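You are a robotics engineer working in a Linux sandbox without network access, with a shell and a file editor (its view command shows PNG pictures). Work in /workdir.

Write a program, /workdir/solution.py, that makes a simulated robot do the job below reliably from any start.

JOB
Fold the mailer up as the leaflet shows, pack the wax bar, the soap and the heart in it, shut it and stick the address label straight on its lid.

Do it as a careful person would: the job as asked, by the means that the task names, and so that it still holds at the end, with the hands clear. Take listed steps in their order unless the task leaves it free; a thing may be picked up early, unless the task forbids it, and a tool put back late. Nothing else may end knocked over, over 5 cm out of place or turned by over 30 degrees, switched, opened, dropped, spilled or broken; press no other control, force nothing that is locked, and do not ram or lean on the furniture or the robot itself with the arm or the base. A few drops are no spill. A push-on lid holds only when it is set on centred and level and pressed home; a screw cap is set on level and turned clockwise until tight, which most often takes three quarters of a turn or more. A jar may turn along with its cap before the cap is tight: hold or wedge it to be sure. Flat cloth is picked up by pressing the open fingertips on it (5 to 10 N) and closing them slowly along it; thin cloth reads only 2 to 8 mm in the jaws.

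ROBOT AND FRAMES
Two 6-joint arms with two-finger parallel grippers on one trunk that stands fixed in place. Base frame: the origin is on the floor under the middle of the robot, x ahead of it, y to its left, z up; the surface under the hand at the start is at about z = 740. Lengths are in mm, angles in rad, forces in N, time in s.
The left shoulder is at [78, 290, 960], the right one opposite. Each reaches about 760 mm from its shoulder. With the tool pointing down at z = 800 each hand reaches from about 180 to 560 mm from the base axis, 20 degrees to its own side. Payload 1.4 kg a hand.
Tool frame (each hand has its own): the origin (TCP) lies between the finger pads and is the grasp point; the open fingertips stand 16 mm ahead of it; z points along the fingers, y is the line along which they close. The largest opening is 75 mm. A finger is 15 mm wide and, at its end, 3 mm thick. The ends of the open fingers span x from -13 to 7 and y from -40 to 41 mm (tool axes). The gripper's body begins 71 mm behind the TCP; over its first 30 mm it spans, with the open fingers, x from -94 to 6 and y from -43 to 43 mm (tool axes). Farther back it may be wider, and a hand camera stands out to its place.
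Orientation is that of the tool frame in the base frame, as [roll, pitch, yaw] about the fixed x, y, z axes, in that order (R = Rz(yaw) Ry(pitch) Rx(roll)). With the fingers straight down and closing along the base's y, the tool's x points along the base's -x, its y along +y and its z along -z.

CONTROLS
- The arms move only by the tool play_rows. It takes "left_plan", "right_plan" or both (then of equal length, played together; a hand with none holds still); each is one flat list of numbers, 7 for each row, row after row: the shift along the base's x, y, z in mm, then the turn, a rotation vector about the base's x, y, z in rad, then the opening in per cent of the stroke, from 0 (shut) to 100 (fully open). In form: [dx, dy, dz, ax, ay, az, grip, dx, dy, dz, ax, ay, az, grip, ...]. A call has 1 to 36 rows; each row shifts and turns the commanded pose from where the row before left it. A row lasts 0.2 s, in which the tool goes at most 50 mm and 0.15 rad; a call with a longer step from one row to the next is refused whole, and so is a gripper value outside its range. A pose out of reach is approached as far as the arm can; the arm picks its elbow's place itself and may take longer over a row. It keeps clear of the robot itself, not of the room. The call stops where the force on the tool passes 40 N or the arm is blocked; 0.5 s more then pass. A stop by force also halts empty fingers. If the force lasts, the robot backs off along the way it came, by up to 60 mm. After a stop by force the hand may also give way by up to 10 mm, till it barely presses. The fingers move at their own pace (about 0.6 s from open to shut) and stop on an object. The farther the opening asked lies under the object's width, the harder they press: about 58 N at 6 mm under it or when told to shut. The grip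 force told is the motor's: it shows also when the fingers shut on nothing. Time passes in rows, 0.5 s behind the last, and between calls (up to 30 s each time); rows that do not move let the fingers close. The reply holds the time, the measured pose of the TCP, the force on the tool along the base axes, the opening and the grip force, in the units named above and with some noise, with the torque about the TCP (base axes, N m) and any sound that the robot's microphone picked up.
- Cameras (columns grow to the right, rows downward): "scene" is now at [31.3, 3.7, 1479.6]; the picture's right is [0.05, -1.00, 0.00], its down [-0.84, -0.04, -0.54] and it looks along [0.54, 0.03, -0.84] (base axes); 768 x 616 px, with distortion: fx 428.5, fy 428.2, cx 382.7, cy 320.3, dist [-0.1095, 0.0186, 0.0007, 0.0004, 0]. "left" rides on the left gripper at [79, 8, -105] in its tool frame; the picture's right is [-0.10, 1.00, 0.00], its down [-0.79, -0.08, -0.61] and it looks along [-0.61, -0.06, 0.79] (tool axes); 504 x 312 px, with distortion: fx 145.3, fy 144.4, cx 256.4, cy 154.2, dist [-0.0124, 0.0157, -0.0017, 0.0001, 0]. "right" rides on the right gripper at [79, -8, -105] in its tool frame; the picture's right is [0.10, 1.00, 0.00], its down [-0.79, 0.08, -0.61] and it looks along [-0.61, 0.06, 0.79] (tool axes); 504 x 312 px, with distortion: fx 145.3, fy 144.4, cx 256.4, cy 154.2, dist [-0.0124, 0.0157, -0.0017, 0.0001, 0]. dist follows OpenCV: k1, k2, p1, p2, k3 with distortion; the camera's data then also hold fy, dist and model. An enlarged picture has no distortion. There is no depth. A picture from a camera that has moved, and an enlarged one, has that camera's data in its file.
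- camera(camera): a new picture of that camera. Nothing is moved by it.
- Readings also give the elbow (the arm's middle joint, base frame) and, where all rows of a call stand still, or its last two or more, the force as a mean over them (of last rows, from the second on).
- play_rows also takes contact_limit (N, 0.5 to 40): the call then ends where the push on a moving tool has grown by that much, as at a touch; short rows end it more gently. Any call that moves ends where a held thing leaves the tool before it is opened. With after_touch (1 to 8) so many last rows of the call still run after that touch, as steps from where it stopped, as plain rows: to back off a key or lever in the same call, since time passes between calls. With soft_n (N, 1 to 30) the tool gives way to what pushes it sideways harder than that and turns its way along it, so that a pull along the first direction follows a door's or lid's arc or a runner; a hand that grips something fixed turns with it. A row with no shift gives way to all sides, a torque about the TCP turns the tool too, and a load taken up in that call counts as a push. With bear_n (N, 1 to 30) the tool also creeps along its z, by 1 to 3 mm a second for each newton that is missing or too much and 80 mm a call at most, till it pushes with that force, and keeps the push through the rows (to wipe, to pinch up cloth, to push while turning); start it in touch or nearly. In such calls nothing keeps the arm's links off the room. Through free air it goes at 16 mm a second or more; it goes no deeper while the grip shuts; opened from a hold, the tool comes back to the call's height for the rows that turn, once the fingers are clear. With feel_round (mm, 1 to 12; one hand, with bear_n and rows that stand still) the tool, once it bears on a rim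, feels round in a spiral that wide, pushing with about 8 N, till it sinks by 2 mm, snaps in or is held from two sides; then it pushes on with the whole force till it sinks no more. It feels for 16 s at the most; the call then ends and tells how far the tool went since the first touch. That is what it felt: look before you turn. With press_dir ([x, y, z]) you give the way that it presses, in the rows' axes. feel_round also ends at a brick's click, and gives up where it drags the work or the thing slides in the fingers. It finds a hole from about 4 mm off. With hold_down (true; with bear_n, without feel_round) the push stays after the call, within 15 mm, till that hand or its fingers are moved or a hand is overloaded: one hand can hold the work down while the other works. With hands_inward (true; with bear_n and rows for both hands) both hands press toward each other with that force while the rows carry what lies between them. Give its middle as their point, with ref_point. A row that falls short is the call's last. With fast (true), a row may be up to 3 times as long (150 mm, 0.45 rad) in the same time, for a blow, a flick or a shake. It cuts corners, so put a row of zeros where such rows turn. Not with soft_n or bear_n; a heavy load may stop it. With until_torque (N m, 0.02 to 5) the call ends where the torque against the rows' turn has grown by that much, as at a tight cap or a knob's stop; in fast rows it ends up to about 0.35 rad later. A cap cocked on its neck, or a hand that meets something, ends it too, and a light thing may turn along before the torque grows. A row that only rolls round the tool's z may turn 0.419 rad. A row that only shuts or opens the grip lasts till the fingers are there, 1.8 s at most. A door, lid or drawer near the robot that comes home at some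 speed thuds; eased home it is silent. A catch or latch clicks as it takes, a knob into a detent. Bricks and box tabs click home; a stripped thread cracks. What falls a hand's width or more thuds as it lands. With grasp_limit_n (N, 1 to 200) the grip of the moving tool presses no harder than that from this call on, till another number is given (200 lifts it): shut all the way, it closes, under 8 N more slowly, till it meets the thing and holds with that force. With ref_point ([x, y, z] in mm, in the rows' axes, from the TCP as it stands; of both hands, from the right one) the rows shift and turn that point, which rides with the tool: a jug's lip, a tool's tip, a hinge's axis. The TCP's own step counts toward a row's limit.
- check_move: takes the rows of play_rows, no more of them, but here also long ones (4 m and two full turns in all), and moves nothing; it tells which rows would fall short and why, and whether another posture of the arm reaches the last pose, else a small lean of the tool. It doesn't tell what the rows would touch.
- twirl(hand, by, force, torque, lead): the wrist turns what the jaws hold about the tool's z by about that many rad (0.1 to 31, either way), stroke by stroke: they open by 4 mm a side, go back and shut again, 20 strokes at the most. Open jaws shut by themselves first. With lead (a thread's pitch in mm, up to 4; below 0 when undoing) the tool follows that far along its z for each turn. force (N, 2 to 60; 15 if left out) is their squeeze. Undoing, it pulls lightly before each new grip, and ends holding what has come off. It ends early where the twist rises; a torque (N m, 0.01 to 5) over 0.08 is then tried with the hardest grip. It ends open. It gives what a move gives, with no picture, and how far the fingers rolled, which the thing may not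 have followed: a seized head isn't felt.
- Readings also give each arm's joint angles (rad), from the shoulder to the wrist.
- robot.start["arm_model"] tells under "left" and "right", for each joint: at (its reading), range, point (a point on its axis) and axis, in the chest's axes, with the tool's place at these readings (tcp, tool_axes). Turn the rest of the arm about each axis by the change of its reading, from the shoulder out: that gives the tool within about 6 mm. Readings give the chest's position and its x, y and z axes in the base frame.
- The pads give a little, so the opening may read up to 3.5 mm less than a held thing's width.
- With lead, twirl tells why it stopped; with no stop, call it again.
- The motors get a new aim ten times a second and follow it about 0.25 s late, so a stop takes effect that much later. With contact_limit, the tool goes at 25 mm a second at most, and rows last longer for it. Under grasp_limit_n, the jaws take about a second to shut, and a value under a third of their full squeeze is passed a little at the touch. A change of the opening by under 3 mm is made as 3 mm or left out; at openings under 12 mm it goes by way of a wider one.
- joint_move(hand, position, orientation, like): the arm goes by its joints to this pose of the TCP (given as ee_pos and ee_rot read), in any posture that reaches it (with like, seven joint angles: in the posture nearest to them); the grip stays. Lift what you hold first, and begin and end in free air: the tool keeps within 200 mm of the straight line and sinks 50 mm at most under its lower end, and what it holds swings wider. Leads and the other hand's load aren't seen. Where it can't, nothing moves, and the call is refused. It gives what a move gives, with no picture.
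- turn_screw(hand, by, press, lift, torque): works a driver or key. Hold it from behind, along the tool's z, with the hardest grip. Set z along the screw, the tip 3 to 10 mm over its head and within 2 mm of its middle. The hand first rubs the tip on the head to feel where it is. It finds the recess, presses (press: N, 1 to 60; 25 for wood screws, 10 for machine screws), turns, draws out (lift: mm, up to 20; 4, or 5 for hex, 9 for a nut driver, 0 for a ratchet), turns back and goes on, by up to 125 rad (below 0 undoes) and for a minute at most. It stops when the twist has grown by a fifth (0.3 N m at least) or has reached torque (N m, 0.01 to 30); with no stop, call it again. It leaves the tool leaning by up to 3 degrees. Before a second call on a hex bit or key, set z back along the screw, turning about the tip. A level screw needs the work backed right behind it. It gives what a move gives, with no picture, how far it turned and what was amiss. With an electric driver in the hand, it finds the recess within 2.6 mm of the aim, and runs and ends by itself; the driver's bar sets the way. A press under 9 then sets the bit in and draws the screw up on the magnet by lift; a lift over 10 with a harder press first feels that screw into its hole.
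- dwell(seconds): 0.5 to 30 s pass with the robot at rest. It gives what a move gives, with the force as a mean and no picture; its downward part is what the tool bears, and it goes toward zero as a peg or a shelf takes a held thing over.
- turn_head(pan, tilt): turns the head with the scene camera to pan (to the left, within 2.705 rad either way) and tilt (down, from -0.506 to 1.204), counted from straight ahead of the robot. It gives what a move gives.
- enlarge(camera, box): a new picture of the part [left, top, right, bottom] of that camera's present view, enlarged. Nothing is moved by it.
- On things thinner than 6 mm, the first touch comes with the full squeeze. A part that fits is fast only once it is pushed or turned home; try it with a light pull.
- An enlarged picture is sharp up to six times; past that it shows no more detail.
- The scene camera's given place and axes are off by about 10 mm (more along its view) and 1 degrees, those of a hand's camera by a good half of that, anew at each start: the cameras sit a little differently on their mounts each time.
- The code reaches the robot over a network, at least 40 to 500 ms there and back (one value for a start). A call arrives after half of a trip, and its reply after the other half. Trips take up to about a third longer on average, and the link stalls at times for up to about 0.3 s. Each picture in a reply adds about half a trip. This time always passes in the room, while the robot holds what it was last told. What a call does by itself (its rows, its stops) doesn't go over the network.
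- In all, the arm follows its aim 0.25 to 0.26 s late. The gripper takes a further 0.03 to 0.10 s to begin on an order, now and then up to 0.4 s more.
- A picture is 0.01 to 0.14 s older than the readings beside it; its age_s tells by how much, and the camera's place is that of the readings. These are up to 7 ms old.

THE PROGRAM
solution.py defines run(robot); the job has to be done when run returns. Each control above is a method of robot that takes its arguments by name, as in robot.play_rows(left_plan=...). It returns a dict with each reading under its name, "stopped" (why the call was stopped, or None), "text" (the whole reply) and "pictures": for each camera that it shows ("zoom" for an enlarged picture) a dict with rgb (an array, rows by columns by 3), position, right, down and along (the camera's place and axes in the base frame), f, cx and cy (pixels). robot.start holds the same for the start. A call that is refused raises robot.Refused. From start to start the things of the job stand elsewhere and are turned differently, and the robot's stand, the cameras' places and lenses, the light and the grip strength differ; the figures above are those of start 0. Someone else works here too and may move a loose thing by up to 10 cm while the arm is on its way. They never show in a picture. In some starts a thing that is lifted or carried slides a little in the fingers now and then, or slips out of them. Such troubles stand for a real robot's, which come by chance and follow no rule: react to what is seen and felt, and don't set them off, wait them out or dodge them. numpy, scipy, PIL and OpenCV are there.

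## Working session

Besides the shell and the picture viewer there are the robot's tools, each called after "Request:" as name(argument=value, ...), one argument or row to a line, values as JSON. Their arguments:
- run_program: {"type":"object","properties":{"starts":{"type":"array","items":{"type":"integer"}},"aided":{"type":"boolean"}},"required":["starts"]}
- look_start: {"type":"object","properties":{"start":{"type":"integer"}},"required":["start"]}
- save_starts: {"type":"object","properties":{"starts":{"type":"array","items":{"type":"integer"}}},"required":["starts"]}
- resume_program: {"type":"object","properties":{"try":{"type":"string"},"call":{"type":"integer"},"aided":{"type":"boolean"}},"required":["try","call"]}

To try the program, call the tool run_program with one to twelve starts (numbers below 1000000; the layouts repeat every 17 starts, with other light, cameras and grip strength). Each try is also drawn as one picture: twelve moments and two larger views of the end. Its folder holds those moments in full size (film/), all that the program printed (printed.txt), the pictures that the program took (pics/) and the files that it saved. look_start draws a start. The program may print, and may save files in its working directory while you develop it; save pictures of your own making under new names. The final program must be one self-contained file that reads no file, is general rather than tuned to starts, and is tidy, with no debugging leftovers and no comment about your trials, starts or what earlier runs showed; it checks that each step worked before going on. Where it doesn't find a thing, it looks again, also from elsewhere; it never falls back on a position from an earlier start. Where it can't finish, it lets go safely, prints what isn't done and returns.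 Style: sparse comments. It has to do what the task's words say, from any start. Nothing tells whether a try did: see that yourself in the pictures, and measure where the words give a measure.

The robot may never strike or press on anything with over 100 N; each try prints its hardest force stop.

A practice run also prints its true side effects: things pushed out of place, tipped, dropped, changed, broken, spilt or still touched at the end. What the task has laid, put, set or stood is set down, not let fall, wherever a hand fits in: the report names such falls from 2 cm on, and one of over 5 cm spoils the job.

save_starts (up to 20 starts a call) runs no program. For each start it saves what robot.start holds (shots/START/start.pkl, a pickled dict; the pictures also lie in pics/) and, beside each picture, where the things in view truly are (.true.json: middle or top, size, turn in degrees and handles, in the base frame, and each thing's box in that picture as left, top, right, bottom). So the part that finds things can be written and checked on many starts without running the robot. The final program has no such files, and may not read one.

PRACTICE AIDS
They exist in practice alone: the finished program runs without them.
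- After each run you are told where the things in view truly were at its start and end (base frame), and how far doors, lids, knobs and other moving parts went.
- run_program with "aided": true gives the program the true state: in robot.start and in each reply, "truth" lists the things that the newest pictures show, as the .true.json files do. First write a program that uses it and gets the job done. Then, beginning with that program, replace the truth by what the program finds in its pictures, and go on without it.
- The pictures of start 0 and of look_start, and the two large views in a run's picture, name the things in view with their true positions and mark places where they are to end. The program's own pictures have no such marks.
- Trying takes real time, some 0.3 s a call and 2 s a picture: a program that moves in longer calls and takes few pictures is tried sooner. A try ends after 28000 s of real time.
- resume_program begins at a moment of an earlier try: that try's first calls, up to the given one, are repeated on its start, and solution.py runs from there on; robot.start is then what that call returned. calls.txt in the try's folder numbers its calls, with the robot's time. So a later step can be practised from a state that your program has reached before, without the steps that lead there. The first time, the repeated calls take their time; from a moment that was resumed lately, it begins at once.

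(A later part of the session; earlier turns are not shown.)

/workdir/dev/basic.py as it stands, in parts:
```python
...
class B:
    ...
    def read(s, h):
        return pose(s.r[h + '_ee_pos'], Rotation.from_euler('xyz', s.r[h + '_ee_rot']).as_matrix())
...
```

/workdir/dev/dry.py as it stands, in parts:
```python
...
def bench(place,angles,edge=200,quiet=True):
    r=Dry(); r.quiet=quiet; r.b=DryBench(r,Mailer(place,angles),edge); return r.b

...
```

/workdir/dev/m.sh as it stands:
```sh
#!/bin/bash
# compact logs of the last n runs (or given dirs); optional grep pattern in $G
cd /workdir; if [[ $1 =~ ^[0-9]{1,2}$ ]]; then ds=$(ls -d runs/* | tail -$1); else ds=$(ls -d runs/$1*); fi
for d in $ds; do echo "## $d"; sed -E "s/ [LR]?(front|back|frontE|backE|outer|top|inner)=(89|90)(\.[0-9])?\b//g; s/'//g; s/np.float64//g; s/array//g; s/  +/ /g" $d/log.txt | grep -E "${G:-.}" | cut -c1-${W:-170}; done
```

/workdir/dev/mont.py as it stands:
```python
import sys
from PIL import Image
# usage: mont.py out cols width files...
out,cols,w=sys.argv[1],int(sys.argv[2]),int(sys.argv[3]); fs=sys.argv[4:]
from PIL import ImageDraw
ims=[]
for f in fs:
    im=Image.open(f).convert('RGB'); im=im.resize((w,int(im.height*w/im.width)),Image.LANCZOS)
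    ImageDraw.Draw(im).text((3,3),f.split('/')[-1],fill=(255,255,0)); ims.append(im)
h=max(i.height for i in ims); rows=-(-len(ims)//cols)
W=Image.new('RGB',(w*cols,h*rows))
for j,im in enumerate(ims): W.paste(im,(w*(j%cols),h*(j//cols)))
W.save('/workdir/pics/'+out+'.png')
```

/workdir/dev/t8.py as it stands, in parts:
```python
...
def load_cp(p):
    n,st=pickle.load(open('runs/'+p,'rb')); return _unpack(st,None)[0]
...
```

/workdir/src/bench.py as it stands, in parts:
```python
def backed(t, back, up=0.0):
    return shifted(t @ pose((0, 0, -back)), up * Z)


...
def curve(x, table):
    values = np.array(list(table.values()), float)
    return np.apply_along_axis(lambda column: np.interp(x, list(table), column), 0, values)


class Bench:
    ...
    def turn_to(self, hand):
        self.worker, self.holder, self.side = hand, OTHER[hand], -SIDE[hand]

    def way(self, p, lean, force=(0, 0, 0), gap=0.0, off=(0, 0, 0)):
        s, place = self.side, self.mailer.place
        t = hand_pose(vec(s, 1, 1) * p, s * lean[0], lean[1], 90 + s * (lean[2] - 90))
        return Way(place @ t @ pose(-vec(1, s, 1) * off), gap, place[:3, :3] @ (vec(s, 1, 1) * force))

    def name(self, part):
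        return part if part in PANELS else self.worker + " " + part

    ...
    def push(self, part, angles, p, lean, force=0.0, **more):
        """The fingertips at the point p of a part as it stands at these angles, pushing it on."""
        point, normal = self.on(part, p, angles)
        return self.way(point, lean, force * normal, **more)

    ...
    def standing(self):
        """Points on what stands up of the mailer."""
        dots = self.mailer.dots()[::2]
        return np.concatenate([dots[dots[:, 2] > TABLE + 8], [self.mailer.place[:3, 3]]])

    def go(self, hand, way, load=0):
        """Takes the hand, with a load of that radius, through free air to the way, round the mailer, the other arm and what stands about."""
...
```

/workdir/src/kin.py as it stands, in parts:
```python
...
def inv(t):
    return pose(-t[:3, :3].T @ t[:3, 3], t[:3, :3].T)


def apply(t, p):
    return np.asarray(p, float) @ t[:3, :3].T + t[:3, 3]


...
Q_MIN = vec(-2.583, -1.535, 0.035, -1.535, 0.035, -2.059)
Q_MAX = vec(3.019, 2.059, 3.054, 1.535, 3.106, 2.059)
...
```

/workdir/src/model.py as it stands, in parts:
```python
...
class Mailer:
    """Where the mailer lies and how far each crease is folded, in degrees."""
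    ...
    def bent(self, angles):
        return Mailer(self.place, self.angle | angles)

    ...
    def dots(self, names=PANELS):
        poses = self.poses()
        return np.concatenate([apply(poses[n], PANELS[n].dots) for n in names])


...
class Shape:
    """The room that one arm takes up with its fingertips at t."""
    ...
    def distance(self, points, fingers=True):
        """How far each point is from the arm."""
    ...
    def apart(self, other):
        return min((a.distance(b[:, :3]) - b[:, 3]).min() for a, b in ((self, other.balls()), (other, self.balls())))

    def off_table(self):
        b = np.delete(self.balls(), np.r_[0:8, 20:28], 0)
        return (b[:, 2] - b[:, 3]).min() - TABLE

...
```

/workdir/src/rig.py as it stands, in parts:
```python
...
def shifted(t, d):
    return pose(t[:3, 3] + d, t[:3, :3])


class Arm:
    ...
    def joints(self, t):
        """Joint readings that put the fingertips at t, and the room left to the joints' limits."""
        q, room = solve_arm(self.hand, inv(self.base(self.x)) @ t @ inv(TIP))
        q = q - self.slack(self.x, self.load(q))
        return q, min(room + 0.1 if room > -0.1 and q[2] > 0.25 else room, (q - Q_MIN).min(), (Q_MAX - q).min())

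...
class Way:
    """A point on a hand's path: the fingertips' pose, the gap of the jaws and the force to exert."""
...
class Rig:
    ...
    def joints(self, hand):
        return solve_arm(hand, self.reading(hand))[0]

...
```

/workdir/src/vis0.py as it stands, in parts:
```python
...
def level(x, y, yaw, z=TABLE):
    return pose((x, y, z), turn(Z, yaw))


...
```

```bash
cd /workdir; G='RETRY|FAILED|STOP|CATCH|label|packed|park|^lid [0-9]|in hand|on lid|wedged|led | down tuck| down lid|pick|TEXT' dev/m.sh 077 | grep -v 'click\|(0, 0), soap'
```

```text
## runs/077_start21
park soap (47, 15, 0) [560. 450. 740.] 0
park heart (51, 15, 0) [565. 350. 740.] 0
 TEXT 415 the left forearm leant on something, up to 8 N
 TEXT 417 the left forearm leant on something, up to 7 N
 TEXT 425 the left forearm leant on something, up to 4 N
packed {wax bar: (510, ([-32. , 5.3])), soap: (0, 0), heart: (0, 0)}
packed {wax bar: (512, ([-31.9, 5.3])), soap: (510, ([32. , -1.6])), heart: (0, 0)}
packed {wax bar: (538, ([-52.2, 6.6])), soap: (535, ([60.7, 2.9])), heart: (0, 0)}
packed {wax bar: (535, ([-52.2, 6.4])), soap: (539, ([60.6, 2.6])), heart: (341, ([5. , 4.6]))}
562 wedged tuck flap=116 L[ -8.7 28.8 159.3] e[ 1.3 -9.9 3.8] f[ 0.2 1.8 -4.6] g38.4
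564 led tuck flap=120 lid=69 Rlid wing=89 @=(427, 53, 741, -59, 0) L[ -9.1 -32.9 81.1] e[ 0.9 -0.4 -1.3] f[-0.4 0.2 -1.8] g38.2
566 down tuck flap=98 lid=80 L[ -4. -47.5 66.7] e[ 3.5 4.6 13.7] f[ 2.6 1.4 -10.2] g63.2
lid 72.06
RETRY the lid doesnt stay shut
RETRY the lid has sprung back half way
RETRY the lid has sprung back half way
RETRY the lid has sprung back half way
FAILED Traceback (most recent call last):
 raise Failed("it failed again and again")
<run_path>.Failed: it failed again and again
## runs/077_start24
park heart (51, 15, 0) [560. 450. 740.] 0
park wax bar (41, -25, 0) [470. 462. 740.] -80
park soap (47, 15, 0) [565. 350. 740.] 0
 STOP 296 stopped in row 11 (left hand): the held thing left the tool; the commanded pose is now the measured one
packed {wax bar: (481, ([-34.9, 5.8])), soap: (0, 0), heart: (0, 0)}
packed {wax bar: (479, ([-34.8, 5.5])), soap: (540, ([29.8, -0.8])), heart: (0, 0)}
packed {wax bar: (493, ([-57.6, 5.4])), soap: (558, ([53.2, 2.4])), heart: (0, 0)}
packed {wax bar: (495, ([-57.7, 5.6])), soap: (562, ([52.9, 2.5])), heart: (344, ([-5.8, 3.3]))}
558 wedged tuck flap=117 L[-11.5 27.7 157.6] e[-1.5 -9.4 2.6] f[ 0.4 1.8 -4.6] g38.1
560 led lid=69 Llid wing=89 @=(420, 55, 741, -59, 0) L[-12.1 -35.7 78.4] e[-2.1 -3.4 -4.3] f[ 1.1 2.7 -2.1] g38.2
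562 down tuck flap=89 lid=91 @=(421, 55, 741, -59, 0) L[ -7.7 -52.8 51.2] e[-0.2 -0.9 -2. ] f[-0.8 -0.4 -2.8] g63.1
lid 84.6
==== 12 sticking the label on
label [ 423. -384.1 815. ] -117.52 0.99
label [ 420.8 -384.1 818. ] -116.78 0.98
in hand 1.0 [-0.4 -0.9 0.4] [-4.9 -0.2 -0.1]
in hand 1.0 [-0.8 -1.4 0.8] [-5. -0.2 -0. ]
==== 13 checking the label
on lid 0.79 [23.3 2. 64. ] -1.11
## runs/077_start28
park soap (47, 15, 0) [560. 450. 740.] 0
park heart (51, 25, 0) [565. 350. 740.] 0
park wax bar (41, 15, 0) [370. 462. 740.] 0
packed {wax bar: (568, ([-34.9, 7.7])), soap: (0, 0), heart: (0, 0)}
packed {wax bar: (569, ([-34.9, 7.5])), soap: (529, ([30.9, 1.6])), heart: (0, 0)}
packed {wax bar: (571, ([-56.5, 9.3])), soap: (547, ([60.7, 5.3])), heart: (0, 0)}
packed {wax bar: (577, ([-56.3, 9.2])), soap: (547, ([60.6, 5.3])), heart: (348, ([1.8, 9.4]))}
549 wedged tuck flap=116 L[-11.7 26.9 159.4] e[ -1.7 -10.4 4.3] f[ 1.1 2.2 -5.2] g38.5
551 led tuck flap=119 lid=69 @=(427, 43, 741, -62, 0) L[-12.4 -33.9 78.3] e[-2.4 -1.8 -4.5] f[-0.2 1. -1.6] g38.5
553 down tuck flap=98 lid=80 @=(428, 43, 741, -62, 0) L[ -6.5 -47.5 66.3] e[ 1. 4.3 12.9] f[ 2.5 2.1 -9.1] g62.5
lid 79.9
==== 12 sticking the label on
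label [ 360.2 -444.3 815. ] -77.11 0.99
label [ 357.2 -449.3 818.5] -77.06 1.0
in hand 1.0 [-0.7 0.3 -0.3] [-4.6 -0.4 0.4]
in hand 1.0 [ 0.4 0.3 -0.1] [-4.8 -0.4 0. ]
==== 13 checking the label
on lid 0.6 [20.3 14. 64. ] 0.59
RETRY the label is not all on the lid
on lid 0.59 [20.3 6.9 64. ] 0.62
RETRY the label is not all on the lid
on lid 0.59 [20.4 6.9 64. ] 0.58
RETRY the label is not all on the lid
on lid 0.59 [20.3 13.9 64. ] 0.59
RETRY the label is not all on the lid
FAILED Traceback (most recent call last):
 raise Failed("it failed again and again")
<run_path>.Failed: it failed again and again
## runs/077_start29
park wax bar (41, 15, 0) [370. 462. 740.] 0
 STOP 342 stopped in row 11 (right hand): the held thing left the tool; the commanded pose is now the measured one
 TEXT 392 the left forearm leant on something, up to 6 N
 TEXT 398 the left forearm leant on something, up to 4 N
packed {wax bar: (555, ([-37.2, 7.4])), soap: (0, 0), heart: (0, 0)}
packed {wax bar: (554, ([-37.2, 7.4])), soap: (489, ([28.9, -2. ])), heart: (0, 0)}
packed {wax bar: (587, ([-58.9, 8.3])), soap: (537, ([53.5, 0.5])), heart: (0, 0)}
packed {wax bar: (584, ([-58.9, 8.5])), soap: (539, ([53.5, 0.3])), heart: (0, 0)}
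packed {wax bar: (585, ([-58.7, 8.6])), soap: (536, ([53.4, 0.5])), heart: (338, ([-4.9, -1.2]))}
540 wedged tuck flap=119 L[-13.3 27.8 158. ] e[ -3.3 -11.7 2.5] f[ 1.5 1.9 -5. ] g38.9
542 led tuck flap=126 lid=69 Rlid wing=89 @=(419, 38, 741, -61, 0) L[-12.3 -33.8 79.4] e[-2.3 -1.8 -3.6] f[ 1.6 2.1 -2.3] g38.5
544 down tuck flap=88 lid=91 @=(417, 37, 741, -61, 0) L[ -7.9 -49.2 52.9] e[-0.4 2.4 -0.7] f[ 0.3 -0.8 -3.8] g62.5
lid 86.16
==== 12 sticking the label on
label [ 393.7 -342.3 815. ] -124.1 0.99
label [ 390.3 -341.4 816.8] -123.44 1.0
in hand 1.0 [ 0.5 -1.4 1.2] [-4.4 0.7 -0.5]
in hand 1.0 [-0.5 -2.1 1.2] [-5.1 0.7 0.1]
==== 13 checking the label
on lid 0.79 [22.1 2.3 64. ] -0.47
## runs/077_start31
park soap (47, 25, 0) [560. 450. 740.] 0
park wax bar (41, 15, 0) [565. 350. 740.] 0
park heart (45, 15, 0) [370. 462. 740.] 0
 STOP 294 stopped in row 11 (left hand): the held thing left the tool; the commanded pose is now the measured one
packed {wax bar: (469, ([-36.7, 5.9])), soap: (0, 0), heart: (0, 0)}
packed {wax bar: (470, ([-36.6, 5.9])), soap: (457, ([34.7, -3.4])), heart: (0, 0)}
packed {wax bar: (486, ([-57. , 6.4])), soap: (470, ([57.4, -2. ])), heart: (0, 0)}
packed {wax bar: (487, ([-57.1, 6.2])), soap: (463, ([60.5, -1.9])), heart: (337, ([ 2.2, -1.2]))}
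557 wedged tuck flap=117 L[ -9.4 29.8 160.6] e[ 0.6 -9.4 5.1] f[ 0.7 1.8 -5.2] g39.1
559 led tuck flap=123 lid=70 Rlid wing=89 @=(421, 39, 741, -62, 0) L[ -9.9 -32.7 77.3] e[ 0.1 -1. -6. ] f[-1. -0.7 -0.6] g36.5
561 down tuck flap=89 lid=90 @=(422, 39, 741, -62, 0) L[ -4.7 -49.4 53.1] e[ 2.8 2. -0.8] f[-0.6 -0.7 -2.5] g62.4
lid 86.16
==== 12 sticking the label on
label [ 604. -388.8 815. ] -55.82 1.0
label [ 603.1 -386.6 816.4] -55.32 0.99
in hand 0.98 [ 2.5 -5.1 -0.4] [-5.4 -0.2 -0.9]
in hand 0.98 [-1.3 -5.9 0.1] [-5.4 -0.2 0. ]
==== 13 checking the label
on lid 0.79 [20.2 -2.8 64. ] -0.17
## runs/077_start32
park wax bar (41, 15, 0) [470. 462. 740.] 0
park heart (45, 35, -8) [370. 462. 740.] 0
 STOP 211 stopped in row 24 (left hand): the arm was blocked; the commanded pose is now the measured one
CATCH UP left [ -9.1 -2.4 -23.3]
RETRY the inner wall doesnt stay rolled in
RETRY the inner wall doesnt stay rolled in
 STOP 503 stopped in row 11 (left hand): the held thing left the tool; the commanded pose is now the measured one
RETRY the inner wall doesnt stay rolled in
RETRY the inner wall doesnt stay rolled in
FAILED Traceback (most recent call last):
 raise Failed("it failed again and again")
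<run_path>.Failed: it failed again and again
```

```bash
cd /workdir; W=210 dev/m.sh 077_start32 | sed -n '/==== 3 /,$p' | head -75
```

```text
==== 3 folding the right ears
go left 9 0.0
look 0.87 [433.5 54.9 -24.1] front=75.7 back=84.2 LbackE=-23.8 RbackE=-24.0 front=76
look 0.86 [405.3 47.1 -89.1] front=86.4 back=81.8 LbackE=-23.8 RbackE=-24.0 front=86 back=82 @=(404, 51, 742, -88, 0)
160 front ear L[-57.8 -60.9 37.9] e[-1. 4.5 -0.4] f[-0.3 -0.7 -7. ] g2.9 R[ 56.4 -44.7 35.8] e[ 0.1 -1.1 0.4] f[-0.6 -0.6 -0.5] g0.0
161 snap 13 RfrontE=164 RbackE=-19 @=(406, 53, 742, -87, 0)
162 rest L[-57.8 -60.8 37.9] e[-0.9 4.6 -0.4] f[-0.4 -0.7 -7. ] g2.9 R[117.8 -21.9 99.1] e[ 0.4 -0.8 -0.3] f[-0.3 0.1 -0.1] g0.0
163 snap 14 RfrontE=96
go right 8 0.0
178 back ear L[-57.9 -61.1 37.7] e[-1. 4.3 -0.6] f[-0.4 -0.6 -6.9] g2.9 R[54.4 44.5 30.9] e[0.9 0.2 1.2] f[-1.3 1.7 -1.5] g0.0
179 snap 15 RbackE=155 back=74 @=(405, 52, 742, -88, 0)
180 rest L[-57.9 -61.1 37.7] e[-1. 4.3 -0.6] f[-0.4 -0.6 -6.9] g2.9 R[119.9 14.8 93.5] e[ 1.6 0.3 -0.9] f[-0.1 -0.2 -0.3] g0.0
181 snap 16 
go right 2 0.0
look 0.93 [406.2 47.9 -88.8] front=75.6 back=73.8 LbackE=-23.8 RfrontE=96.9 @=(405, 52, 741, -88, 0)
CHECKPOINT 3 call 185 t 363.1 cpu 23
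==== 4 folding the left ears
look 0.89 [406.3 47.9 -88.8] front=75.6 back=73.8 LbackE=-23.8 RfrontE=96.9 front=76
look 0.87 [383.8 2.1 -89.6] front=86.3 back=74.2 LbackE=-23.8 RfrontE=96.9 front=86 @=(383, 6, 741, -89, 0)
207 front ear L[-56.4 -44.3 34.8] e[-0.1 -0.6 -0.7] f[ 0.7 -0.9 0.1] g0.0 R[ 59.8 -61.3 36.7] e[ 0.1 -1.2 -1.6] f[ 1.1 -0.6 -6.6] g2.9
208 snap 20 LfrontE=166 @=(386, 3, 741, -91, 0)
209 rest L[-117.6 -22.3 95.7] e[-0.2 -1.1 -3.8] f[-1.3 -0.3 1.8] g0.0 R[ 59.8 -61.3 36.7] e[ 0.1 -1.2 -1.6] f[ 1.1 -0.6 -6.6] g2.9
210 snap 21 LfrontE=97
go left 9 0.0
 STOP 211 stopped in row 24 (left hand): the arm was blocked; the commanded pose is now the measured one
226 back ear L[-46.2 51.8 23.3] e[ 7.3 3.6 -8.2] f[-5.7 -5.1 12.4] g0.0 R[ 74.1 -72.1 28. ] e[ 14.4 -12. -10.3] f[-2. 0.6 -8. ] g3.4
227 snap 22 LbackE=146 RfrontE=88 back=63 Llid wing=62 @=(379, -18, 741, -95, 0)
228 rest L[-119.2 10.9 74.8] e[ -0.9 -8.2 -24.7] f[-8.7 -2.6 10.2] g0.0 R[ 74.6 -72.2 27.7] e[ 14.9 -12.1 -10.6] f[-2. 0.6 -7.9] g2.9
229 snap 23 LbackE=85 @=(377, -17, 741, -94, 0)
CATCH UP left [ -9.1 -2.4 -23.3]
look 0.88 [375.5 -20.8 -93.8] front=73.9 back=65.9 LfrontE=98.1 LbackE=84.8 RfrontE=96.9 RfrontE=81 @=(375, -17, 741, -93, 0)
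CHECKPOINT 4 call 234 t 461.0 cpu 30
==== 5 rolling the left wall
look 0.83 [375.5 -20.9 -93.7] front=73.9 back=65.9 LfrontE=98.1 LbackE=84.8 RfrontE=96.9 front=74 back=65
look 0.89 [395.2 1.6 -90.5] front=87.4 back=67.2 LfrontE=98.1 LbackE=84.8 RfrontE=96.9 front=88 @=(395, 5, 741, -90, 0)
245 stand L[-117.4 20. 115. ] e[-0.2 -9.7 -6. ] f[-0.3 -0.3 0.6] g60.0
250 under front=82 Router=4 back=67 @=(392, 3, 755, -90, 8) L[-212. -40.1 4.4] e[ 0. -2.1 -2.6] f[-1. -0.1 1.3] g0.7
252 down front=88 Linner=4 Ltop=4 Louter=8 Router=1 @=(394, 3, 741, -90, 0) L[-212.1 -40.2 4.4] e[-0.1 -2.2 -2.6] f[-1. -0.1 1.2] g0.7
266 up Ltop=44 Linner=58 Louter=91 LbackE=97 L[-80.8 -33. 55.5] e[-1.8 1.2 1.5] f[-0.4 -0.2 -4.2] g57.4
268 rest Linner=30 Ltop=26 Louter=51 L[-178. -34.7 137.5] e[-1.5 0.3 1.4] f[ 0.8 -0.2 -0.8] g15.4
look 0.72 [399.5 0.2 -89.8] front=87.4 back=68.4 LfrontE=98.1 LbackE=84.8 Louter=51.7 Ltop=49.0 Linner=4.0 RfrontE=96.9 LbackE=85 @=(399, 4, 741, -89, 0)
275 stand front=92 Linner=27 Ltop=24 Louter=58 @=(389, 8, 749, -84, 7) L[-123.9 54.2 130.4] e[-6.7 24.4 9.3] f[ 0.3 -4.6 0. ] g59.5
279 cup Ltop=32 Linner=36 Louter=91 LbackE=94 @=(390, 7, 741, -85, 0) L[-80.6 -36.3 68.4] e[-1.3 -1.3 -0.6] f[ 2.1 0. -1.4] g54.0
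284 over Ltop=30 Linner=93 LfrontE=100 @=(391, 1, 741, -87, 0) L[-76.9 -31.5 46.5] e[2.9 3.5 9.6] f[ 2.8 0.4 -7.4] g39.6
286 low Linner=108 Ltop=22 LfrontE=106 LbackE=92 Llid wing=81 L[-76. -31.6 46. ] e[16.4 3.4 33. ] f[ -3.1 2.6 -14.4] g41.3
288 shut LfrontE=97 Llid wing=66 L[-80.2 -31.6 48.1] e[13.8 3.4 34.1] f[ -0.1 2.6 -16.5] g32.9
290 shut Ltop=25 Llid wing=69 L[-82.7 -29.8 48.9] e[11.3 5.2 34.9] f[ 1. 2.1 -17. ] g33.1
292 shut Linner=106 @=(392, 1, 741, -87, 0) L[-82.5 -26.8 47.8] e[11.5 8.2 33.8] f[ 1.2 1.7 -16.2] g33.6
294 open Ltop=27 Llid wing=72 L[-81. -28.4 47.9] e[ 1.5 6.6 29.9] f[ 1.5 1.1 -14.5] g33.1
296 light L[-80.3 -28.4 48. ] e[ 2.1 6.6 30. ] f[ 1.4 1.2 -14.5] g33.6
298 down Ltop=29 back=73 L[-73.3 -21.1 21.8] e[ 9.1 13.9 16.8] f[-0.3 -0.6 -6.2] g48.7
300 off Linner=64 Ltop=25 Llid wing=54 Louter=52 LbackE=85 @=(390, 1, 741, -87, 0) L[-113.1 -38.6 122.5] e[-3.1 -3.6 -2.5] f[-0.1 -0. 0.9] g70.6
look 0.8 [391.7 -3.3 -88.0] front=87.4 back=72.1 Louter=48.7 Ltop=49.6 Linner=43.2 RfrontE=96.9 
305 stand Llid wing=56 @=(390, 0, 741, -87, 0) L[-117.1 20.2 115.8] e[ 0.1 -9.6 -5.3] f[-0.4 -0.2 0.4] g59.5
309 cup LbackE=92 L[-79.6 -35.4 65.7] e[-0.3 -0.4 -3.3] f[ 0.4 -0.3 0.7] g54.5
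314 over Linner=95 Ltop=37 @=(390, 0, 741, -88, 0) L[-80.2 -35.5 38.1] e[-0.4 -0.5 1.2] f[ 2.5 0.3 -3.5] g40.1
316 low Linner=112 Ltop=34 back=76 L[-81. -33.6 27.6] e[11.4 1.4 14.6] f[-2.3 1.7 -6.6] g40.8
318 shut LfrontE=94 Ltop=38 L[-85.5 -33.6 30.3] e[ 8.5 1.4 16.3] f[ 0.2 1.2 -8.4] g28.8
320 shut LfrontE=92 Linner=115 Ltop=46 back=79 L[-88.9 -33.7 29.7] e[ 5.1 1.3 15.7] f[ 0.4 1.1 -8.3] g21.6
322 shut Linner=123 Ltop=55 back=81 L[-94.8 -32.5 23.8] e[-0.8 2.5 9.8] f[ 1.3 0.2 -5.4] g9.6
324 open Ltop=51 L[-94.4 -30.1 22.6] e[0.4 4.9 4.6] f[ 0.3 -0.2 -2.2] g13.7
326 light L[-94. -30.4 22.4] e[0.8 4.6 4.4] f[ 0.3 -0.2 -2.1] g13.4
328 down Linner=121 Ltop=58 L[-94.3 -32.7 4.4] e[ 0.4 2.3 -0.6] f[-0.1 -0. 0.4] g10.8
330 off Linner=73 Ltop=30 Llid wing=48 Louter=52 LbackE=85 L[-112.6 -36.9 120.3] e[-2.6 -1.9 -4.7] f[-0.4 0. 1.9] g69.6
look 0.82 [392.0 -4.4 -88.4] front=87.4 back=81.0 Louter=49.0 Ltop=53.6 Linner=54.0 RfrontE=96.9 lid=-2
335 stand L[-116.1 20.2 115. ] e[ 1.1 -9.5 -6.1] f[-1.1 -0.5 1. ] g60.0
339 cup LbackE=91 Llid wing=53 @=(390, -1, 741, -88, 0) L[-80. -34.8 65.7] e[-0.7 0.2 -3.2] f[1.3 0. 0.2] g54.2
344 over Linner=95 Ltop=38 L[-80.4 -35.7 34.9] e[-0.6 -0.7 -2. ] f[ 2.2 0.2 -1.9] g42.2
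346 low LfrontE=94 Linner=115 Ltop=42 back=78 @=(391, -1, 741, -88, 0) L[-86.8 -32.9 17.9] e[5.6 2.1 4.9] f[-1. 0.6 -2. ] g35.5
348 shut Linner=124 Ltop=52 back=80 L[-93.8 -33.3 19.4] e[0.2 1.7 5.4] f[ 0.8 0.3 -3. ] g12.7
350 shut Linner=122 Ltop=58 @=(391, -2, 741, -88, 0) L[-94.3 -32.9 17.4] e[-0.3 2.1 3.4] f[ 1.1 -0.1 -1.9] g8.6
352 open Linner=120 Ltop=53 L[-92.7 -32. 18. ] e[ 1.6 3. -0. ] f[-0.1 -0.2 0.2] g14.9
354 light L[-92.8 -32.6 18. ] e[1.6 2.4 0. ] f[ 0.1 -0.2 0.1] g13.4
356 down Ltop=59 back=82 @=(391, -2, 742, -88, 0) L[-94.2 -34.3 4.3] e[ 0.1 0.7 -0.7] f[-0.1 0.2 0.2] g8.9
358 off Linner=74 Ltop=32 Llid wing=48 Louter=52 LbackE=85 @=(391, -2, 741, -88, 0) L[-111.3 -37.3 122.7] e[-1.3 -2.3 -2.3] f[-0.2 0.2 0.8] g69.1
```

```bash
cd /workdir; python3 dev/mont.py a 2 700 runs/077_start32/s21.jpg runs/077_start32/s22.jpg runs/077_start32/s23.jpg runs/077_start32/s24.jpg; sed -n 208,216p runs/077_start32/calls.txt; cat src/kin.py | sed -n 1,102p
```

```text
208 407.5 s enlarge
209 410.2 s play_rows
210 410.5 s enlarge
211 417.6 s play_rows
212 418.9 s play_rows
213 421.4 s play_rows
214 422.9 s play_rows
215 423.9 s play_rows
216 425.5 s play_rows
import itertools
import math
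import re

import cv2
import numpy as np
from scipy import ndimage, optimize, spatial
from scipy.spatial.transform import Rotation

L, R = "left", "right"
HANDS = (L, R)
SIDE = {L: 1.0, R: -1.0}
OTHER = {L: R, R: L}
X, Y, Z = np.eye(3)
DOWN = np.diag([-1.0, 1.0, -1.0])


def vec(*a):
    return np.array(a, float)


def unit(v):
    return np.asarray(v, float) / np.linalg.norm(v)


def rot(v):
    return cv2.Rodrigues(np.asarray(v, float))[0]


def rotvec(m):
    return Rotation.from_matrix(m).as_rotvec()


def turn(axis, deg):
    return rot(np.asarray(axis, float) * math.radians(deg))


def pose(p, r=None):
    t = np.eye(4)
    t[:3, 3] = p
    if r is not None:
        t[:3, :3] = r
    return t


def inv(t):
    return pose(-t[:3, :3].T @ t[:3, 3], t[:3, :3].T)


def apply(t, p):
    return np.asarray(p, float) @ t[:3, :3].T + t[:3, 3]


def nudge(v):
    return pose(v[:3], rot(v[3:6]))


def wrap(deg):
    return (deg + 180.0) % 360.0 - 180.0


Q_REF = vec(0, 0, math.pi / 2, math.pi / 2, math.pi / 2, 0)
Q_MIN = vec(-2.583, -1.535, 0.035, -1.535, 0.035, -2.059)
Q_MAX = vec(3.019, 2.059, 3.054, 1.535, 3.106, 2.059)


def chain(hand, q):
    """Tool pose, joint points and joint axes for the six joint angles."""
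    s = SIDE[hand]
    y = 300.0 * s
    points = vec((60, y, 919), (80, y, 960), (80, y, 1224), (325, y, 1284), (325, y, 1210), (325, y, 1174.7))
    axes = vec(-s * Z, Y, Y, Y, s * X, s * Z)
    t = np.eye(4)
    for j in range(6):
        r = rot(axes[j] * (q[j] - Q_REF[j]))
        step = pose(points[j] - r @ points[j], r)
        points[j], axes[j] = apply(t, points[j]), t[:3, :3] @ axes[j]
        t = t @ step
    return t @ pose((281, y, 1043.7), DOWN), points, axes


def solve_arm(hand, t):
    """Joint angles for a tool pose, and the least distance to a joint limit (below 0: out of reach)."""
    s = SIDE[hand]
    w = apply(t, (-44, 0, -166.3)) - vec(60, 300 * s, 960)
    az = math.atan2(w[1], w[0])
    r = rot(-az * Z) @ t[:3, :3]
    side = math.asin(np.clip(r[1, 2], -1, 1))
    pitch = math.atan2(-r[0, 2], -r[2, 2])
    m = (rot(pitch * Y) @ rot(side * X)).T @ r @ DOWN
    roll = math.atan2(m[1, 0], m[0, 0])
    u = math.hypot(w[0], w[1]) - 20 + 74 * math.sin(pitch)
    v = w[2] + 74 * math.cos(pitch)
    a, b, d = 264.0, math.hypot(245, 60), math.hypot(u, v)
    c = (a * a + b * b - d * d) / (2 * a * b)
    inner = math.acos(np.clip(c, -1, 1))
    q2 = math.atan2(u, v) - math.asin(np.clip(b * math.sin(inner) / d, -1, 1))
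    q3 = math.pi / 2 + math.pi / 2 + math.atan2(60, 245) - inner
    q4 = math.pi / 2 + pitch - q2 - (q3 - math.pi / 2)
    q = vec(-s * az, q2, q3, q4, math.pi / 2 + s * side, s * roll)
    room = min((q - Q_MIN).min(), (Q_MAX - q).min(), (a + b - d) / 100)
    return q, room
```

View /workdir/pics/a.png

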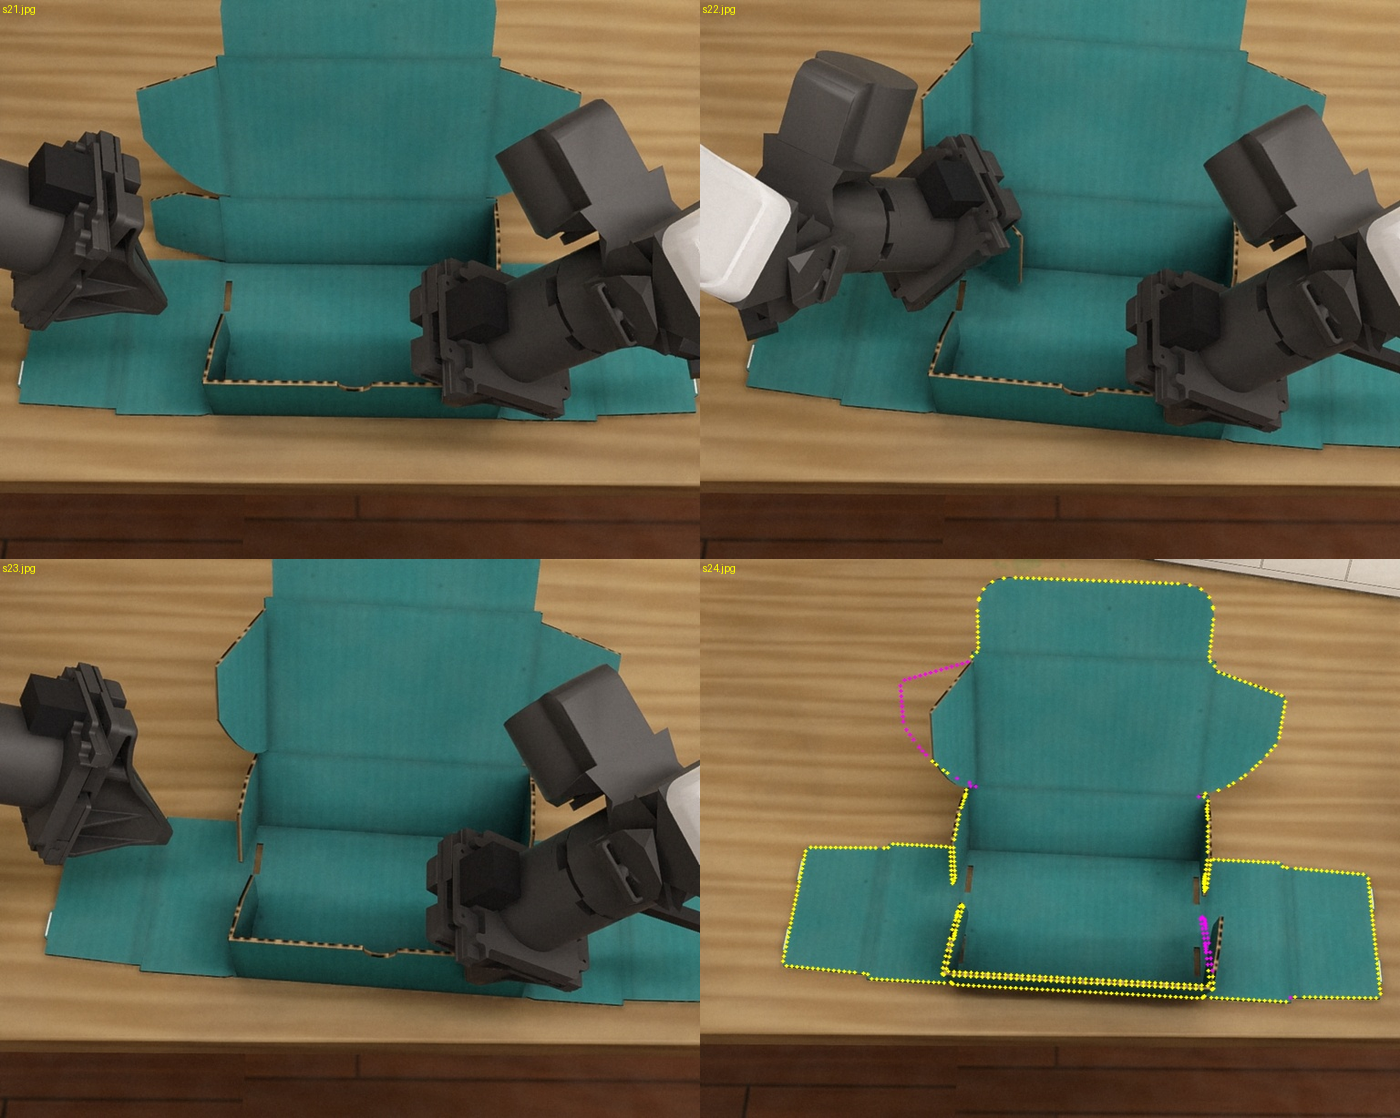

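```bash
cd /workdir; cat dev/t8.py | head -40; cat dev/dry.py; cat dev/lib.py
```

```text
exec(open('/workdir/dev/lib.py').read())
src=open('dev/dev.py').read().replace("LOG = open('log.txt', 'w')","LOG=sys.stdout")
exec(src)
class R0: start={}; Refused=Exception
def load_cp(p):
    n,st=pickle.load(open('runs/'+p,'rb')); return _unpack(st,None)[0]
def view_of(run,n,b):
    v=View(load_pic(f'runs/{run}/pics/{n:03d}_zoom.png')); v.pose=b.rig.scene.pose; return v
def pic_of(run,k):
    s=cv2.resize(cv2.imread(f'runs/{run}/s{k:02d}.jpg'),(64,52)).astype(float)
    return min((np.abs(cv2.resize(cv2.imread(p),(64,52))-s).mean(),int(os.path.basename(p)[:3])) for p in glob.glob(f'runs/{run}/pics/*zoom.png'))[1]
exec(open('/workdir/dev/lib.py').read())
def log(*a): print(*a)
def show(*a): pass
def checkpoint(*a): pass
def S(b,tag,*a,**k): print('--',tag)
P=Q=S
REST={'front':79,'back':78,'front ear':98,'back ear':98,'wing':90,'tuck':80,'lid':0,'outer':51,'top':26,'inner':29}
class FakeRobot:
    def __getattr__(s,k): return lambda **kw: {'text':'','stopped':None}
class Dry(Rig):
    quiet=True
    def __init__(s):
        s.robot=FakeRobot(); s.arm={h:Arm(h) for h in HANDS}; s.way={h:Way(PARK[h],0) for h in HANDS}; s.ang={}; s.clicked=False; s.rel=None; s.worst={}
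    def at(s,h): return s.way[h].t
    def width(s,h): return max(s.way[h].gap,2.5)
    def force(s,h): return s.way[h].force
    def ask(s,*a,**k): pass
    def settle(s,*a,**k): pass
    def check(s,ways,ang,moving):
        m=s.b.mailer.bent(ang); poses=m.poses(); out={}
        sh={h:Shape(s.arm[h],w.t,w.gap) for h,w in ways.items()}; cmd={}
        for h,w in ways.items():
            q,_=s.arm[h].joints(w.t); cmd[h]=Shape(s.arm[h],s.arm[h].tip(q+s.arm[h].lever(q)@w.force/s.GAIN),w.gap) if w.force.any() else sh[h]
        for h,w in ways.items():
            k=h[0].upper()
            if not s.carrying:
              for n in PANELS:
                d=apply(poses[n],PANELS[n].dots); r=np.min([np.linalg.norm(d-apply(w.t,(0,j*w.gap/2,0)),axis=1) for j in (1,-1)],0); ok=(r>14)&(r<330)
                if ok.any(): out[k+':'+n]=(sh[h].distance(d[ok])-1.35-np.minimum(8,0.1*r[ok]-1)).min()
            if h in moving:
                bl=sh[h].balls()[:-7]
                out[k+' room']=min(sh[h].room,cmd[h].room+.08)*100-12; out[k+' table']=sh[h].off_table()-8; out[k+' trunk']=cmd[h].off_trunk()-12
                out[k+' feeder']=(np.maximum(bl[:,1]+270,bl[:,2]-820)-bl[:,3]).min()-8; out[k+' leaflet']=(680+0.2*(bl[:,2]-740)-bl[:,0]-bl[:,3]).min()-10
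        out['apart']=min(sh[L].apart(sh[R]),cmd[L].apart(cmd[R]))-15
        return out
    carrying=False
    def move(s,paths,step=30,joint=False,**kw):
        paths={h:p if isinstance(p,list) else [p] for h,p in paths.items() if p is not None}
        for i,(here,there) in enumerate(s.legs(paths)):
            a0=s.ang; a1=dict(a0)
            for p in paths.values(): a1|=getattr(p[min(i,len(p)-1)],'angles',{})
            worst={}
            for u in ((.25,.5,.75,1) if joint else (.5,1)):
                ways=dict(s.way)
                for h,w in there.items():
                    t=blend(here[h].t,w.t,u)
                    if joint: qa,qb=(s.arm[h].joints(x.t)[0] for x in (here[h],w)); t=s.arm[h].tip(qa+(qb-qa)*u)
                    ways[h]=Way(t,w.gap,w.force)
                for k,v in s.check(ways,{n:a0.get(n,s.b.mailer.angle[n])*(1-u)+a*u for n,a in a1.items()},there).items(): worst[k]=min(worst.get(k,99),v)
            s.ang=a1; s.way|=there
            bad=sorted((v,k) for k,v in worst.items() if v<0)
            for v,k in bad: s.worst[k]=min(s.worst.get(k,0),v)
            if s.quiet!=2 and (bad or not s.quiet):
                print(' '.join(f"{h[0].upper()}{np.round(apply(inv(s.b.mailer.place),w.t[:3,3])).astype(int)} q{np.round(np.degrees(s.arm[h].joints(w.t)[0])).astype(int)}" for h,w in there.items()),'J' if joint else '',', '.join(f'{k} {v:.0f}' for v,k in bad[:5]))
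        return True
    def travel(s,paths,**kw): return s.move(paths,joint=True)
class DryBench(Bench):
    def push(s,part,angles,*a,**k):
        w=super().push(part,angles,*a,**k); w.angles={s.name(n):v for n,v in angles.items()}; return w
    def fold(s,hand,ways,hold=0): s.rig.move({hand:ways}); return 0
    def look(s,*cr,**k):
        s.mailer=s.mailer.bent({s.name(n):REST[n.replace('left ','').replace('right ','')] for c in cr for n in c[0].split('+')}); s.rig.ang={}; return s.mailer.angle
    def carry(s,*a,**k):
        s.rig.carrying=True; r=super().carry(*a,**k); s.rig.carrying=False; return r
def bench(place,angles,edge=200,quiet=True):
    r=Dry(); r.quiet=quiet; r.b=DryBench(r,Mailer(place,angles),edge); return r.b

def summary(b,drop='^$'): return ', '.join(f'{k} {v:.0f}' for k,v in sorted(b.rig.worst.items(),key=lambda kv:kv[1]) if not re.search(drop,k))
import time,sys,os,pickle,json,glob
os.chdir('/workdir')
_files=[l.strip() for l in open('dev/order.txt') if l.strip()]
exec(compile(''.join(open(f).read() for f in _files),'<src>','exec'),globals())
np.set_printoptions(precision=1, suppress=True, linewidth=200)
def load_pic(path):
    d=json.load(open(path.replace('.png','.json'))); d['rgb']=cv2.imread(path)[...,::-1]; return d
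def truth_of(s):
    out={}
    for g in glob.glob(f'shots/{s}/pics/*.true.json'):
        d=json.load(open(g)); out|={t['name']:t for t in (d if isinstance(d,list) else d['things'])}
    return out
```

```bash
cd /workdir; cat > dev/t20.py <<'EOF'
exec(open('/workdir/dev/t8.py').read())
b=load_cp('077_start32/cp_3.pkl'); rig=b.rig
b.turn_to(L); b.mailer=Mailer(level(383.8,2.1,-89.6),b.mailer.angle|{'front':86.3,'back':74.2,'left front ear':98})
rig.at=lambda h: rig.way[h].t
rig.width=lambda h: 3
g=b.way((-59.8,-61,37),(-40,0,180)); rig.way[R]=g
p,leans=((137, -92, -2), {0: (35, -18, -6), 40: (41, -22, -12), 80: (52, -7, -11), 120: (46, 5, -10), 160: (36, 10, -10)})
rig.way[L]=Way(shifted(backed(b.push('front ear',{'front ear':85},p,curve(85,leans)).t,20),50*Z),0)
p,leans=((140, 85, -2), {0: (55, 10, -70), 30: (55, 5, -70), 60: (60, -6, -68)})
before=b.push('back ear',{'back ear':-48.8},p,curve(-48.8,leans))
def play(rows,**k):
    for i,r in enumerate(rows):
        t=r[L].t; q,room=rig.arm[L].joints(t); s=Shape(rig.arm[L],t,0)
        print(i+1,apply(inv(b.mailer.place),t[:3,3]).round(),np.degrees(q).round(),round(room,2),'J4',apply(inv(b.mailer.place),s.links[1][1]).round(),'d',s.distance(b.standing()).min().round(), round(s.apart(Shape(rig.arm[R],g.t,3))))
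rig.play=play
b.go(L,Way(backed(before.t,45,15),0))
print(np.degrees(Q_MIN),np.degrees(Q_MAX))
EOF
python3 dev/t20.py; ls runs/077_start32/film; grep -n "^211\|^212" runs/077_start32/calls.txt
```

```text
go left 9 0.0
1 [-120.    1.  111.] [ 10.  19. 120.  24.  43. -55.] 0.71 J4 [-243.  -40.  326.] d 59.0 139
2 [-124.   22.  124.] [  9.  21. 115.  28.  42. -55.] 0.7 J4 [-247.  -22.  337.] d 62.0 145
3 [-129.   43.  136.] [  8.  23. 109.  31.  42. -56.] 0.7 J4 [-252.   -5.  349.] d 48.0 157
4 [-135.   62.  149.] [  7.  24. 104.  35.  41. -56.] 0.69 J4 [-258.   10.  361.] d 33.0 177
5 [-141.   80.  163.] [  5.  26.  98.  38.  41. -57.] 0.68 J4 [-265.   25.  373.] d 22.0 189
6 [-149.   96.  176.] [  4.  28.  92.  42.  41. -57.] 0.67 J4 [-272.   38.  385.] d 27.0 203
7 [-157.  112.  189.] [  3.  30.  87.  46.  40. -58.] 0.67 J4 [-280.   50.  397.] d 39.0 223
8 [-166.  126.  203.] [  1.  31.  81.  49.  40. -58.] 0.66 J4 [-288.   60.  410.] d 60.0 237
9 [-176.  138.  216.] [  0.  33.  76.  53.  39. -59.] 0.61 J4 [-297.   69.  422.] d 80.0 251
10 [-186.  149.  229.] [ -1.  35.  70.  56.  39. -59.] 0.55 J4 [-307.   77.  434.] d 100.0 269
11 [-196.  159.  242.] [ -2.  37.  64.  60.  39. -60.] 0.49 J4 [-316.   83.  446.] d 118.0 286
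12 [-200.  169.  244.] [ -3.  40.  59.  62.  38. -57.] 0.45 J4 [-323.   94.  446.] d 127.0 294
13 [-204.  179.  245.] [ -4.  44.  53.  64.  37. -53.] 0.4 J4 [-329.  105.  444.] d 135.0 300
14 [-208.  187.  245.] [ -5.  47.  48.  66.  36. -50.] 0.32 J4 [-335.  114.  442.] d 143.0 298
15 [-212.  194.  245.] [ -5.  51.  42.  68.  35. -47.] 0.26 J4 [-342.  122.  439.] d 149.0 296
16 [-217.  201.  244.] [ -6.  54.  37.  70.  34. -44.] 0.2 J4 [-349.  130.  436.] d 155.0 295
17 [-221.  206.  243.] [ -7.  57.  31.  72.  33. -41.] 0.16 J4 [-356.  135.  432.] d 160.0 295
18 [-226.  210.  241.] [ -8.  61.  26.  74.  32. -38.] 0.13 J4 [-363.  140.  427.] d 163.0 297
19 [-230.  213.  239.] [ -8.  64.  20.  76.  31. -34.] 0.11 J4 [-370.  144.  422.] d 166.0 300
20 [-215.  206.  197.] [ -7.  69.  19.  78.  32. -32.] 0.1 J4 [-357.  160.  386.] d 133.0 297
21 [-200.  195.  157.] [ -5.  74.  18.  80.  33. -30.] 0.1 J4 [-343.  172.  350.] d 103.0 291
22 [-185.  180.  118.] [ -3.  79.  16.  82.  34. -28.] 0.1 J4 [-328.  182.  313.] d 82.0 272
23 [-171.  161.   80.] [ -2.  84.  15.  85.  35. -26.] 0.06 J4 [-312.  188.  275.] d 72.0 257
24 [-158.  140.   44.] [  0.  89.  14.  87.  37. -24.] 0.0 J4 [-297.  191.  237.] d 43.0 250
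[-148.   -87.9    2.   -87.9    2.  -118. ] [173.  118.  175.   87.9 178.  118. ]
00_0s.png
01_48s.png
02_84s.png
03_135s.png
04_186s.png
05_271s.png
06_419s.png
07_552s.png
08_686s.png
09_844s.png
10_987s.png
11_1209s.png
211:211 417.6 s play_rows
212:212 418.9 s play_rows
```

```bash
cd /workdir; cat > dev/d11.py <<'EOF'
exec(open('/workdir/dev/dry.py').read())
for hand,place,back in ((R,level(400,45,-90),86),(L,level(385,0,-90),74)):
  b=bench(place,{'front':87,'back':back}); b.turn_to(hand); arm=b.rig.arm[hand]
  for ly in (10,4,-2,-8):
   for lx in (50,55,60):
    out=[]
    for ear,bk,up in ((-53,45,15),(-46,35,15),(-46,30,5),(-46,0,0),(-28,0,0),(0,0,0)):
      t=backed(b.push('back ear',{'back ear':ear},(140,85,-2),(lx,ly,-70)).t,bk,up)
      s=Shape(arm,t,0); m=b.mailer.bent({b.name('back ear'):-28})
      out.append(f"{s.room:.2f}/{s.distance(m.dots([b.name('back ear')])).min():.0f}/{s.distance(m.dots([b.name('wing'),'lid'])).min():.0f}/{s.off_table():.0f}")
    print(hand,lx,ly,*out,sep='\t')
EOF
python3 dev/d11.py; grep -h "backE" runs/07[5-7]*/log.txt | grep "^look" | grep -o "back=[0-9.]* L*backE=-[0-9.]* RbackE=-[0-9.]*" | uniq | head -40
```

```text
right	50	10	0.19/26/45/78	0.24/19/45/72	0.26/9/42/59	0.31/5/26/35	0.42/-2/26/36	0.63/1/26/37
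right	55	10	0.20/25/48/68	0.25/18/47/62	0.27/8/48/49	0.33/4/30/28	0.43/-1/33/28	0.55/2/33/30
right	60	10	0.20/24/51/57	0.25/17/49/52	0.27/9/55/40	0.34/4/35/20	0.44/-1/41/21	0.47/3/41/23
right	50	4	0.50/24/44/80	0.54/18/41/74	0.56/7/37/61	0.59/2/20/36	0.66/-1/23/37	0.66/3/24/39
right	55	4	0.51/23/47/70	0.56/17/47/64	0.57/6/45/51	0.57/2/26/29	0.57/-2/30/30	0.57/4/31/31
right	60	4	0.48/23/49/59	0.48/16/48/54	0.48/7/52/42	0.48/2/32/22	0.48/-1/38/23	0.48/5/38/24
right	50	-2	0.67/23/41/81	0.67/17/38/75	0.67/6/34/62	0.69/-0/17/37	0.68/-1/21/38	0.68/6/22/40
right	55	-2	0.58/22/46/71	0.58/16/45/65	0.58/6/42/52	0.60/-0/24/30	0.59/-2/28/31	0.59/7/29/32
right	60	-2	0.49/22/49/60	0.49/16/48/55	0.49/6/49/43	0.51/1/30/23	0.50/-1/35/23	0.50/8/37/25
right	50	-8	0.69/22/38/79	0.70/16/35/73	0.70/5/31/60	0.72/-2/15/36	0.71/-1/18/36	0.71/8/20/38
right	55	-8	0.60/22/46/66	0.60/16/42/61	0.61/5/39/48	0.63/-1/22/26	0.62/-1/25/26	0.62/9/28/28
right	60	-8	0.51/21/48/53	0.51/15/48/48	0.51/6/47/36	0.54/-1/27/16	0.53/-2/33/17	0.53/10/35/18
left	50	10	0.21/24/42/69	0.26/17/38/64	0.31/6/35/51	0.41/0/19/27	0.48/-1/21/30	0.55/4/20/35
left	55	10	0.18/23/47/59	0.24/17/46/54	0.29/6/43/41	0.40/1/25/20	0.47/-2/28/22	0.53/5/28/28
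left	60	10	0.12/22/50/48	0.19/16/49/44	0.24/7/51/32	0.38/2/31/12	0.44/-1/36/15	0.48/6/35/21
left	50	4	0.51/23/39/71	0.55/17/35/66	0.59/5/32/53	0.65/-1/16/28	0.65/-1/18/31	0.65/7/19/37
left	55	4	0.50/22/46/61	0.54/16/43/56	0.57/5/40/43	0.56/-0/23/21	0.56/-1/25/24	0.56/8/26/30
left	60	4	0.47/21/49/50	0.48/16/48/46	0.48/6/48/34	0.48/0/29/14	0.48/-2/33/17	0.48/8/33/22
left	50	-2	0.66/22/36/72	0.66/16/32/67	0.66/5/29/54	0.67/-2/13/29	0.66/-2/16/32	0.66/9/17/38
left	55	-2	0.57/21/45/62	0.57/16/41/57	0.57/5/38/44	0.57/-1/20/22	0.57/-1/23/25	0.57/10/25/31
left	60	-2	0.48/21/48/51	0.48/15/48/47	0.48/6/45/35	0.48/-2/26/15	0.48/-2/31/18	0.48/10/32/23
left	50	-8	0.67/22/33/70	0.67/16/30/65	0.67/5/27/51	0.68/-3/11/27	0.68/-2/14/30	0.67/11/16/36
left	55	-8	0.57/21/43/57	0.57/16/39/52	0.58/5/36/40	0.59/-2/17/18	0.59/-1/22/21	0.58/11/24/26
left	60	-8	0.48/20/47/44	0.48/15/47/40	0.48/5/43/27	0.50/-1/23/8	0.49/-1/29/11	0.49/11/31/16
back=85.9 LbackE=-20.2 RbackE=-20.0
back=86 LbackE=-20 RbackE=-20
back=83.1 LbackE=-20.2 RbackE=-20.0
back=82.8 LbackE=-20.2 RbackE=-20.0
back=80.6 LbackE=-20.2 RbackE=-20.0
back=88.7 LbackE=-27.7 RbackE=-24.0
back=85.6 LbackE=-27.7 RbackE=-24.0
back=85.7 LbackE=-27.7 RbackE=-24.0
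back=85.3 LbackE=-27.7 RbackE=-24.0
back=88.0 LbackE=-25.0 RbackE=-24.1
back=84.9 LbackE=-25.0 RbackE=-24.1
back=85.2 LbackE=-25.0 RbackE=-24.1
back=84.7 LbackE=-25.0 RbackE=-24.1
back=85.5 LbackE=-17.7 RbackE=-18.0
back=82.3 LbackE=-17.7 RbackE=-18.0
back=82.2 LbackE=-17.7 RbackE=-18.0
back=80.3 LbackE=-17.7 RbackE=-18.0
back=85.2 LbackE=-17.5 RbackE=-17.4
back=82.2 LbackE=-17.5 RbackE=-17.4
back=82.1 LbackE=-17.5 RbackE=-17.4
back=82.0 LbackE=-17.5 RbackE=-17.4
back=87.6 LbackE=-21.9 RbackE=-22.0
back=84.9 LbackE=-21.9 RbackE=-22.0
back=83.4 LbackE=-21.9 RbackE=-22.0
back=86.4 LbackE=-21.0 RbackE=-22.0
back=83.4 LbackE=-21.0 RbackE=-22.0
back=83.6 LbackE=-21.0 RbackE=-22.0
back=83.2 LbackE=-21.0 RbackE=-22.0
back=86.5 LbackE=-20.7 RbackE=-20.1
back=86 LbackE=-21 RbackE=-21
back=83.8 LbackE=-20.7 RbackE=-20.1
back=83.6 LbackE=-20.7 RbackE=-20.1
back=81.7 LbackE=-20.7 RbackE=-20.1
back=87.7 LbackE=-23.8 RbackE=-24.0
back=84.6 LbackE=-23.8 RbackE=-24.0
back=84.2 LbackE=-23.8 RbackE=-24.0
back=81.8 LbackE=-23.8 RbackE=-24.0
```

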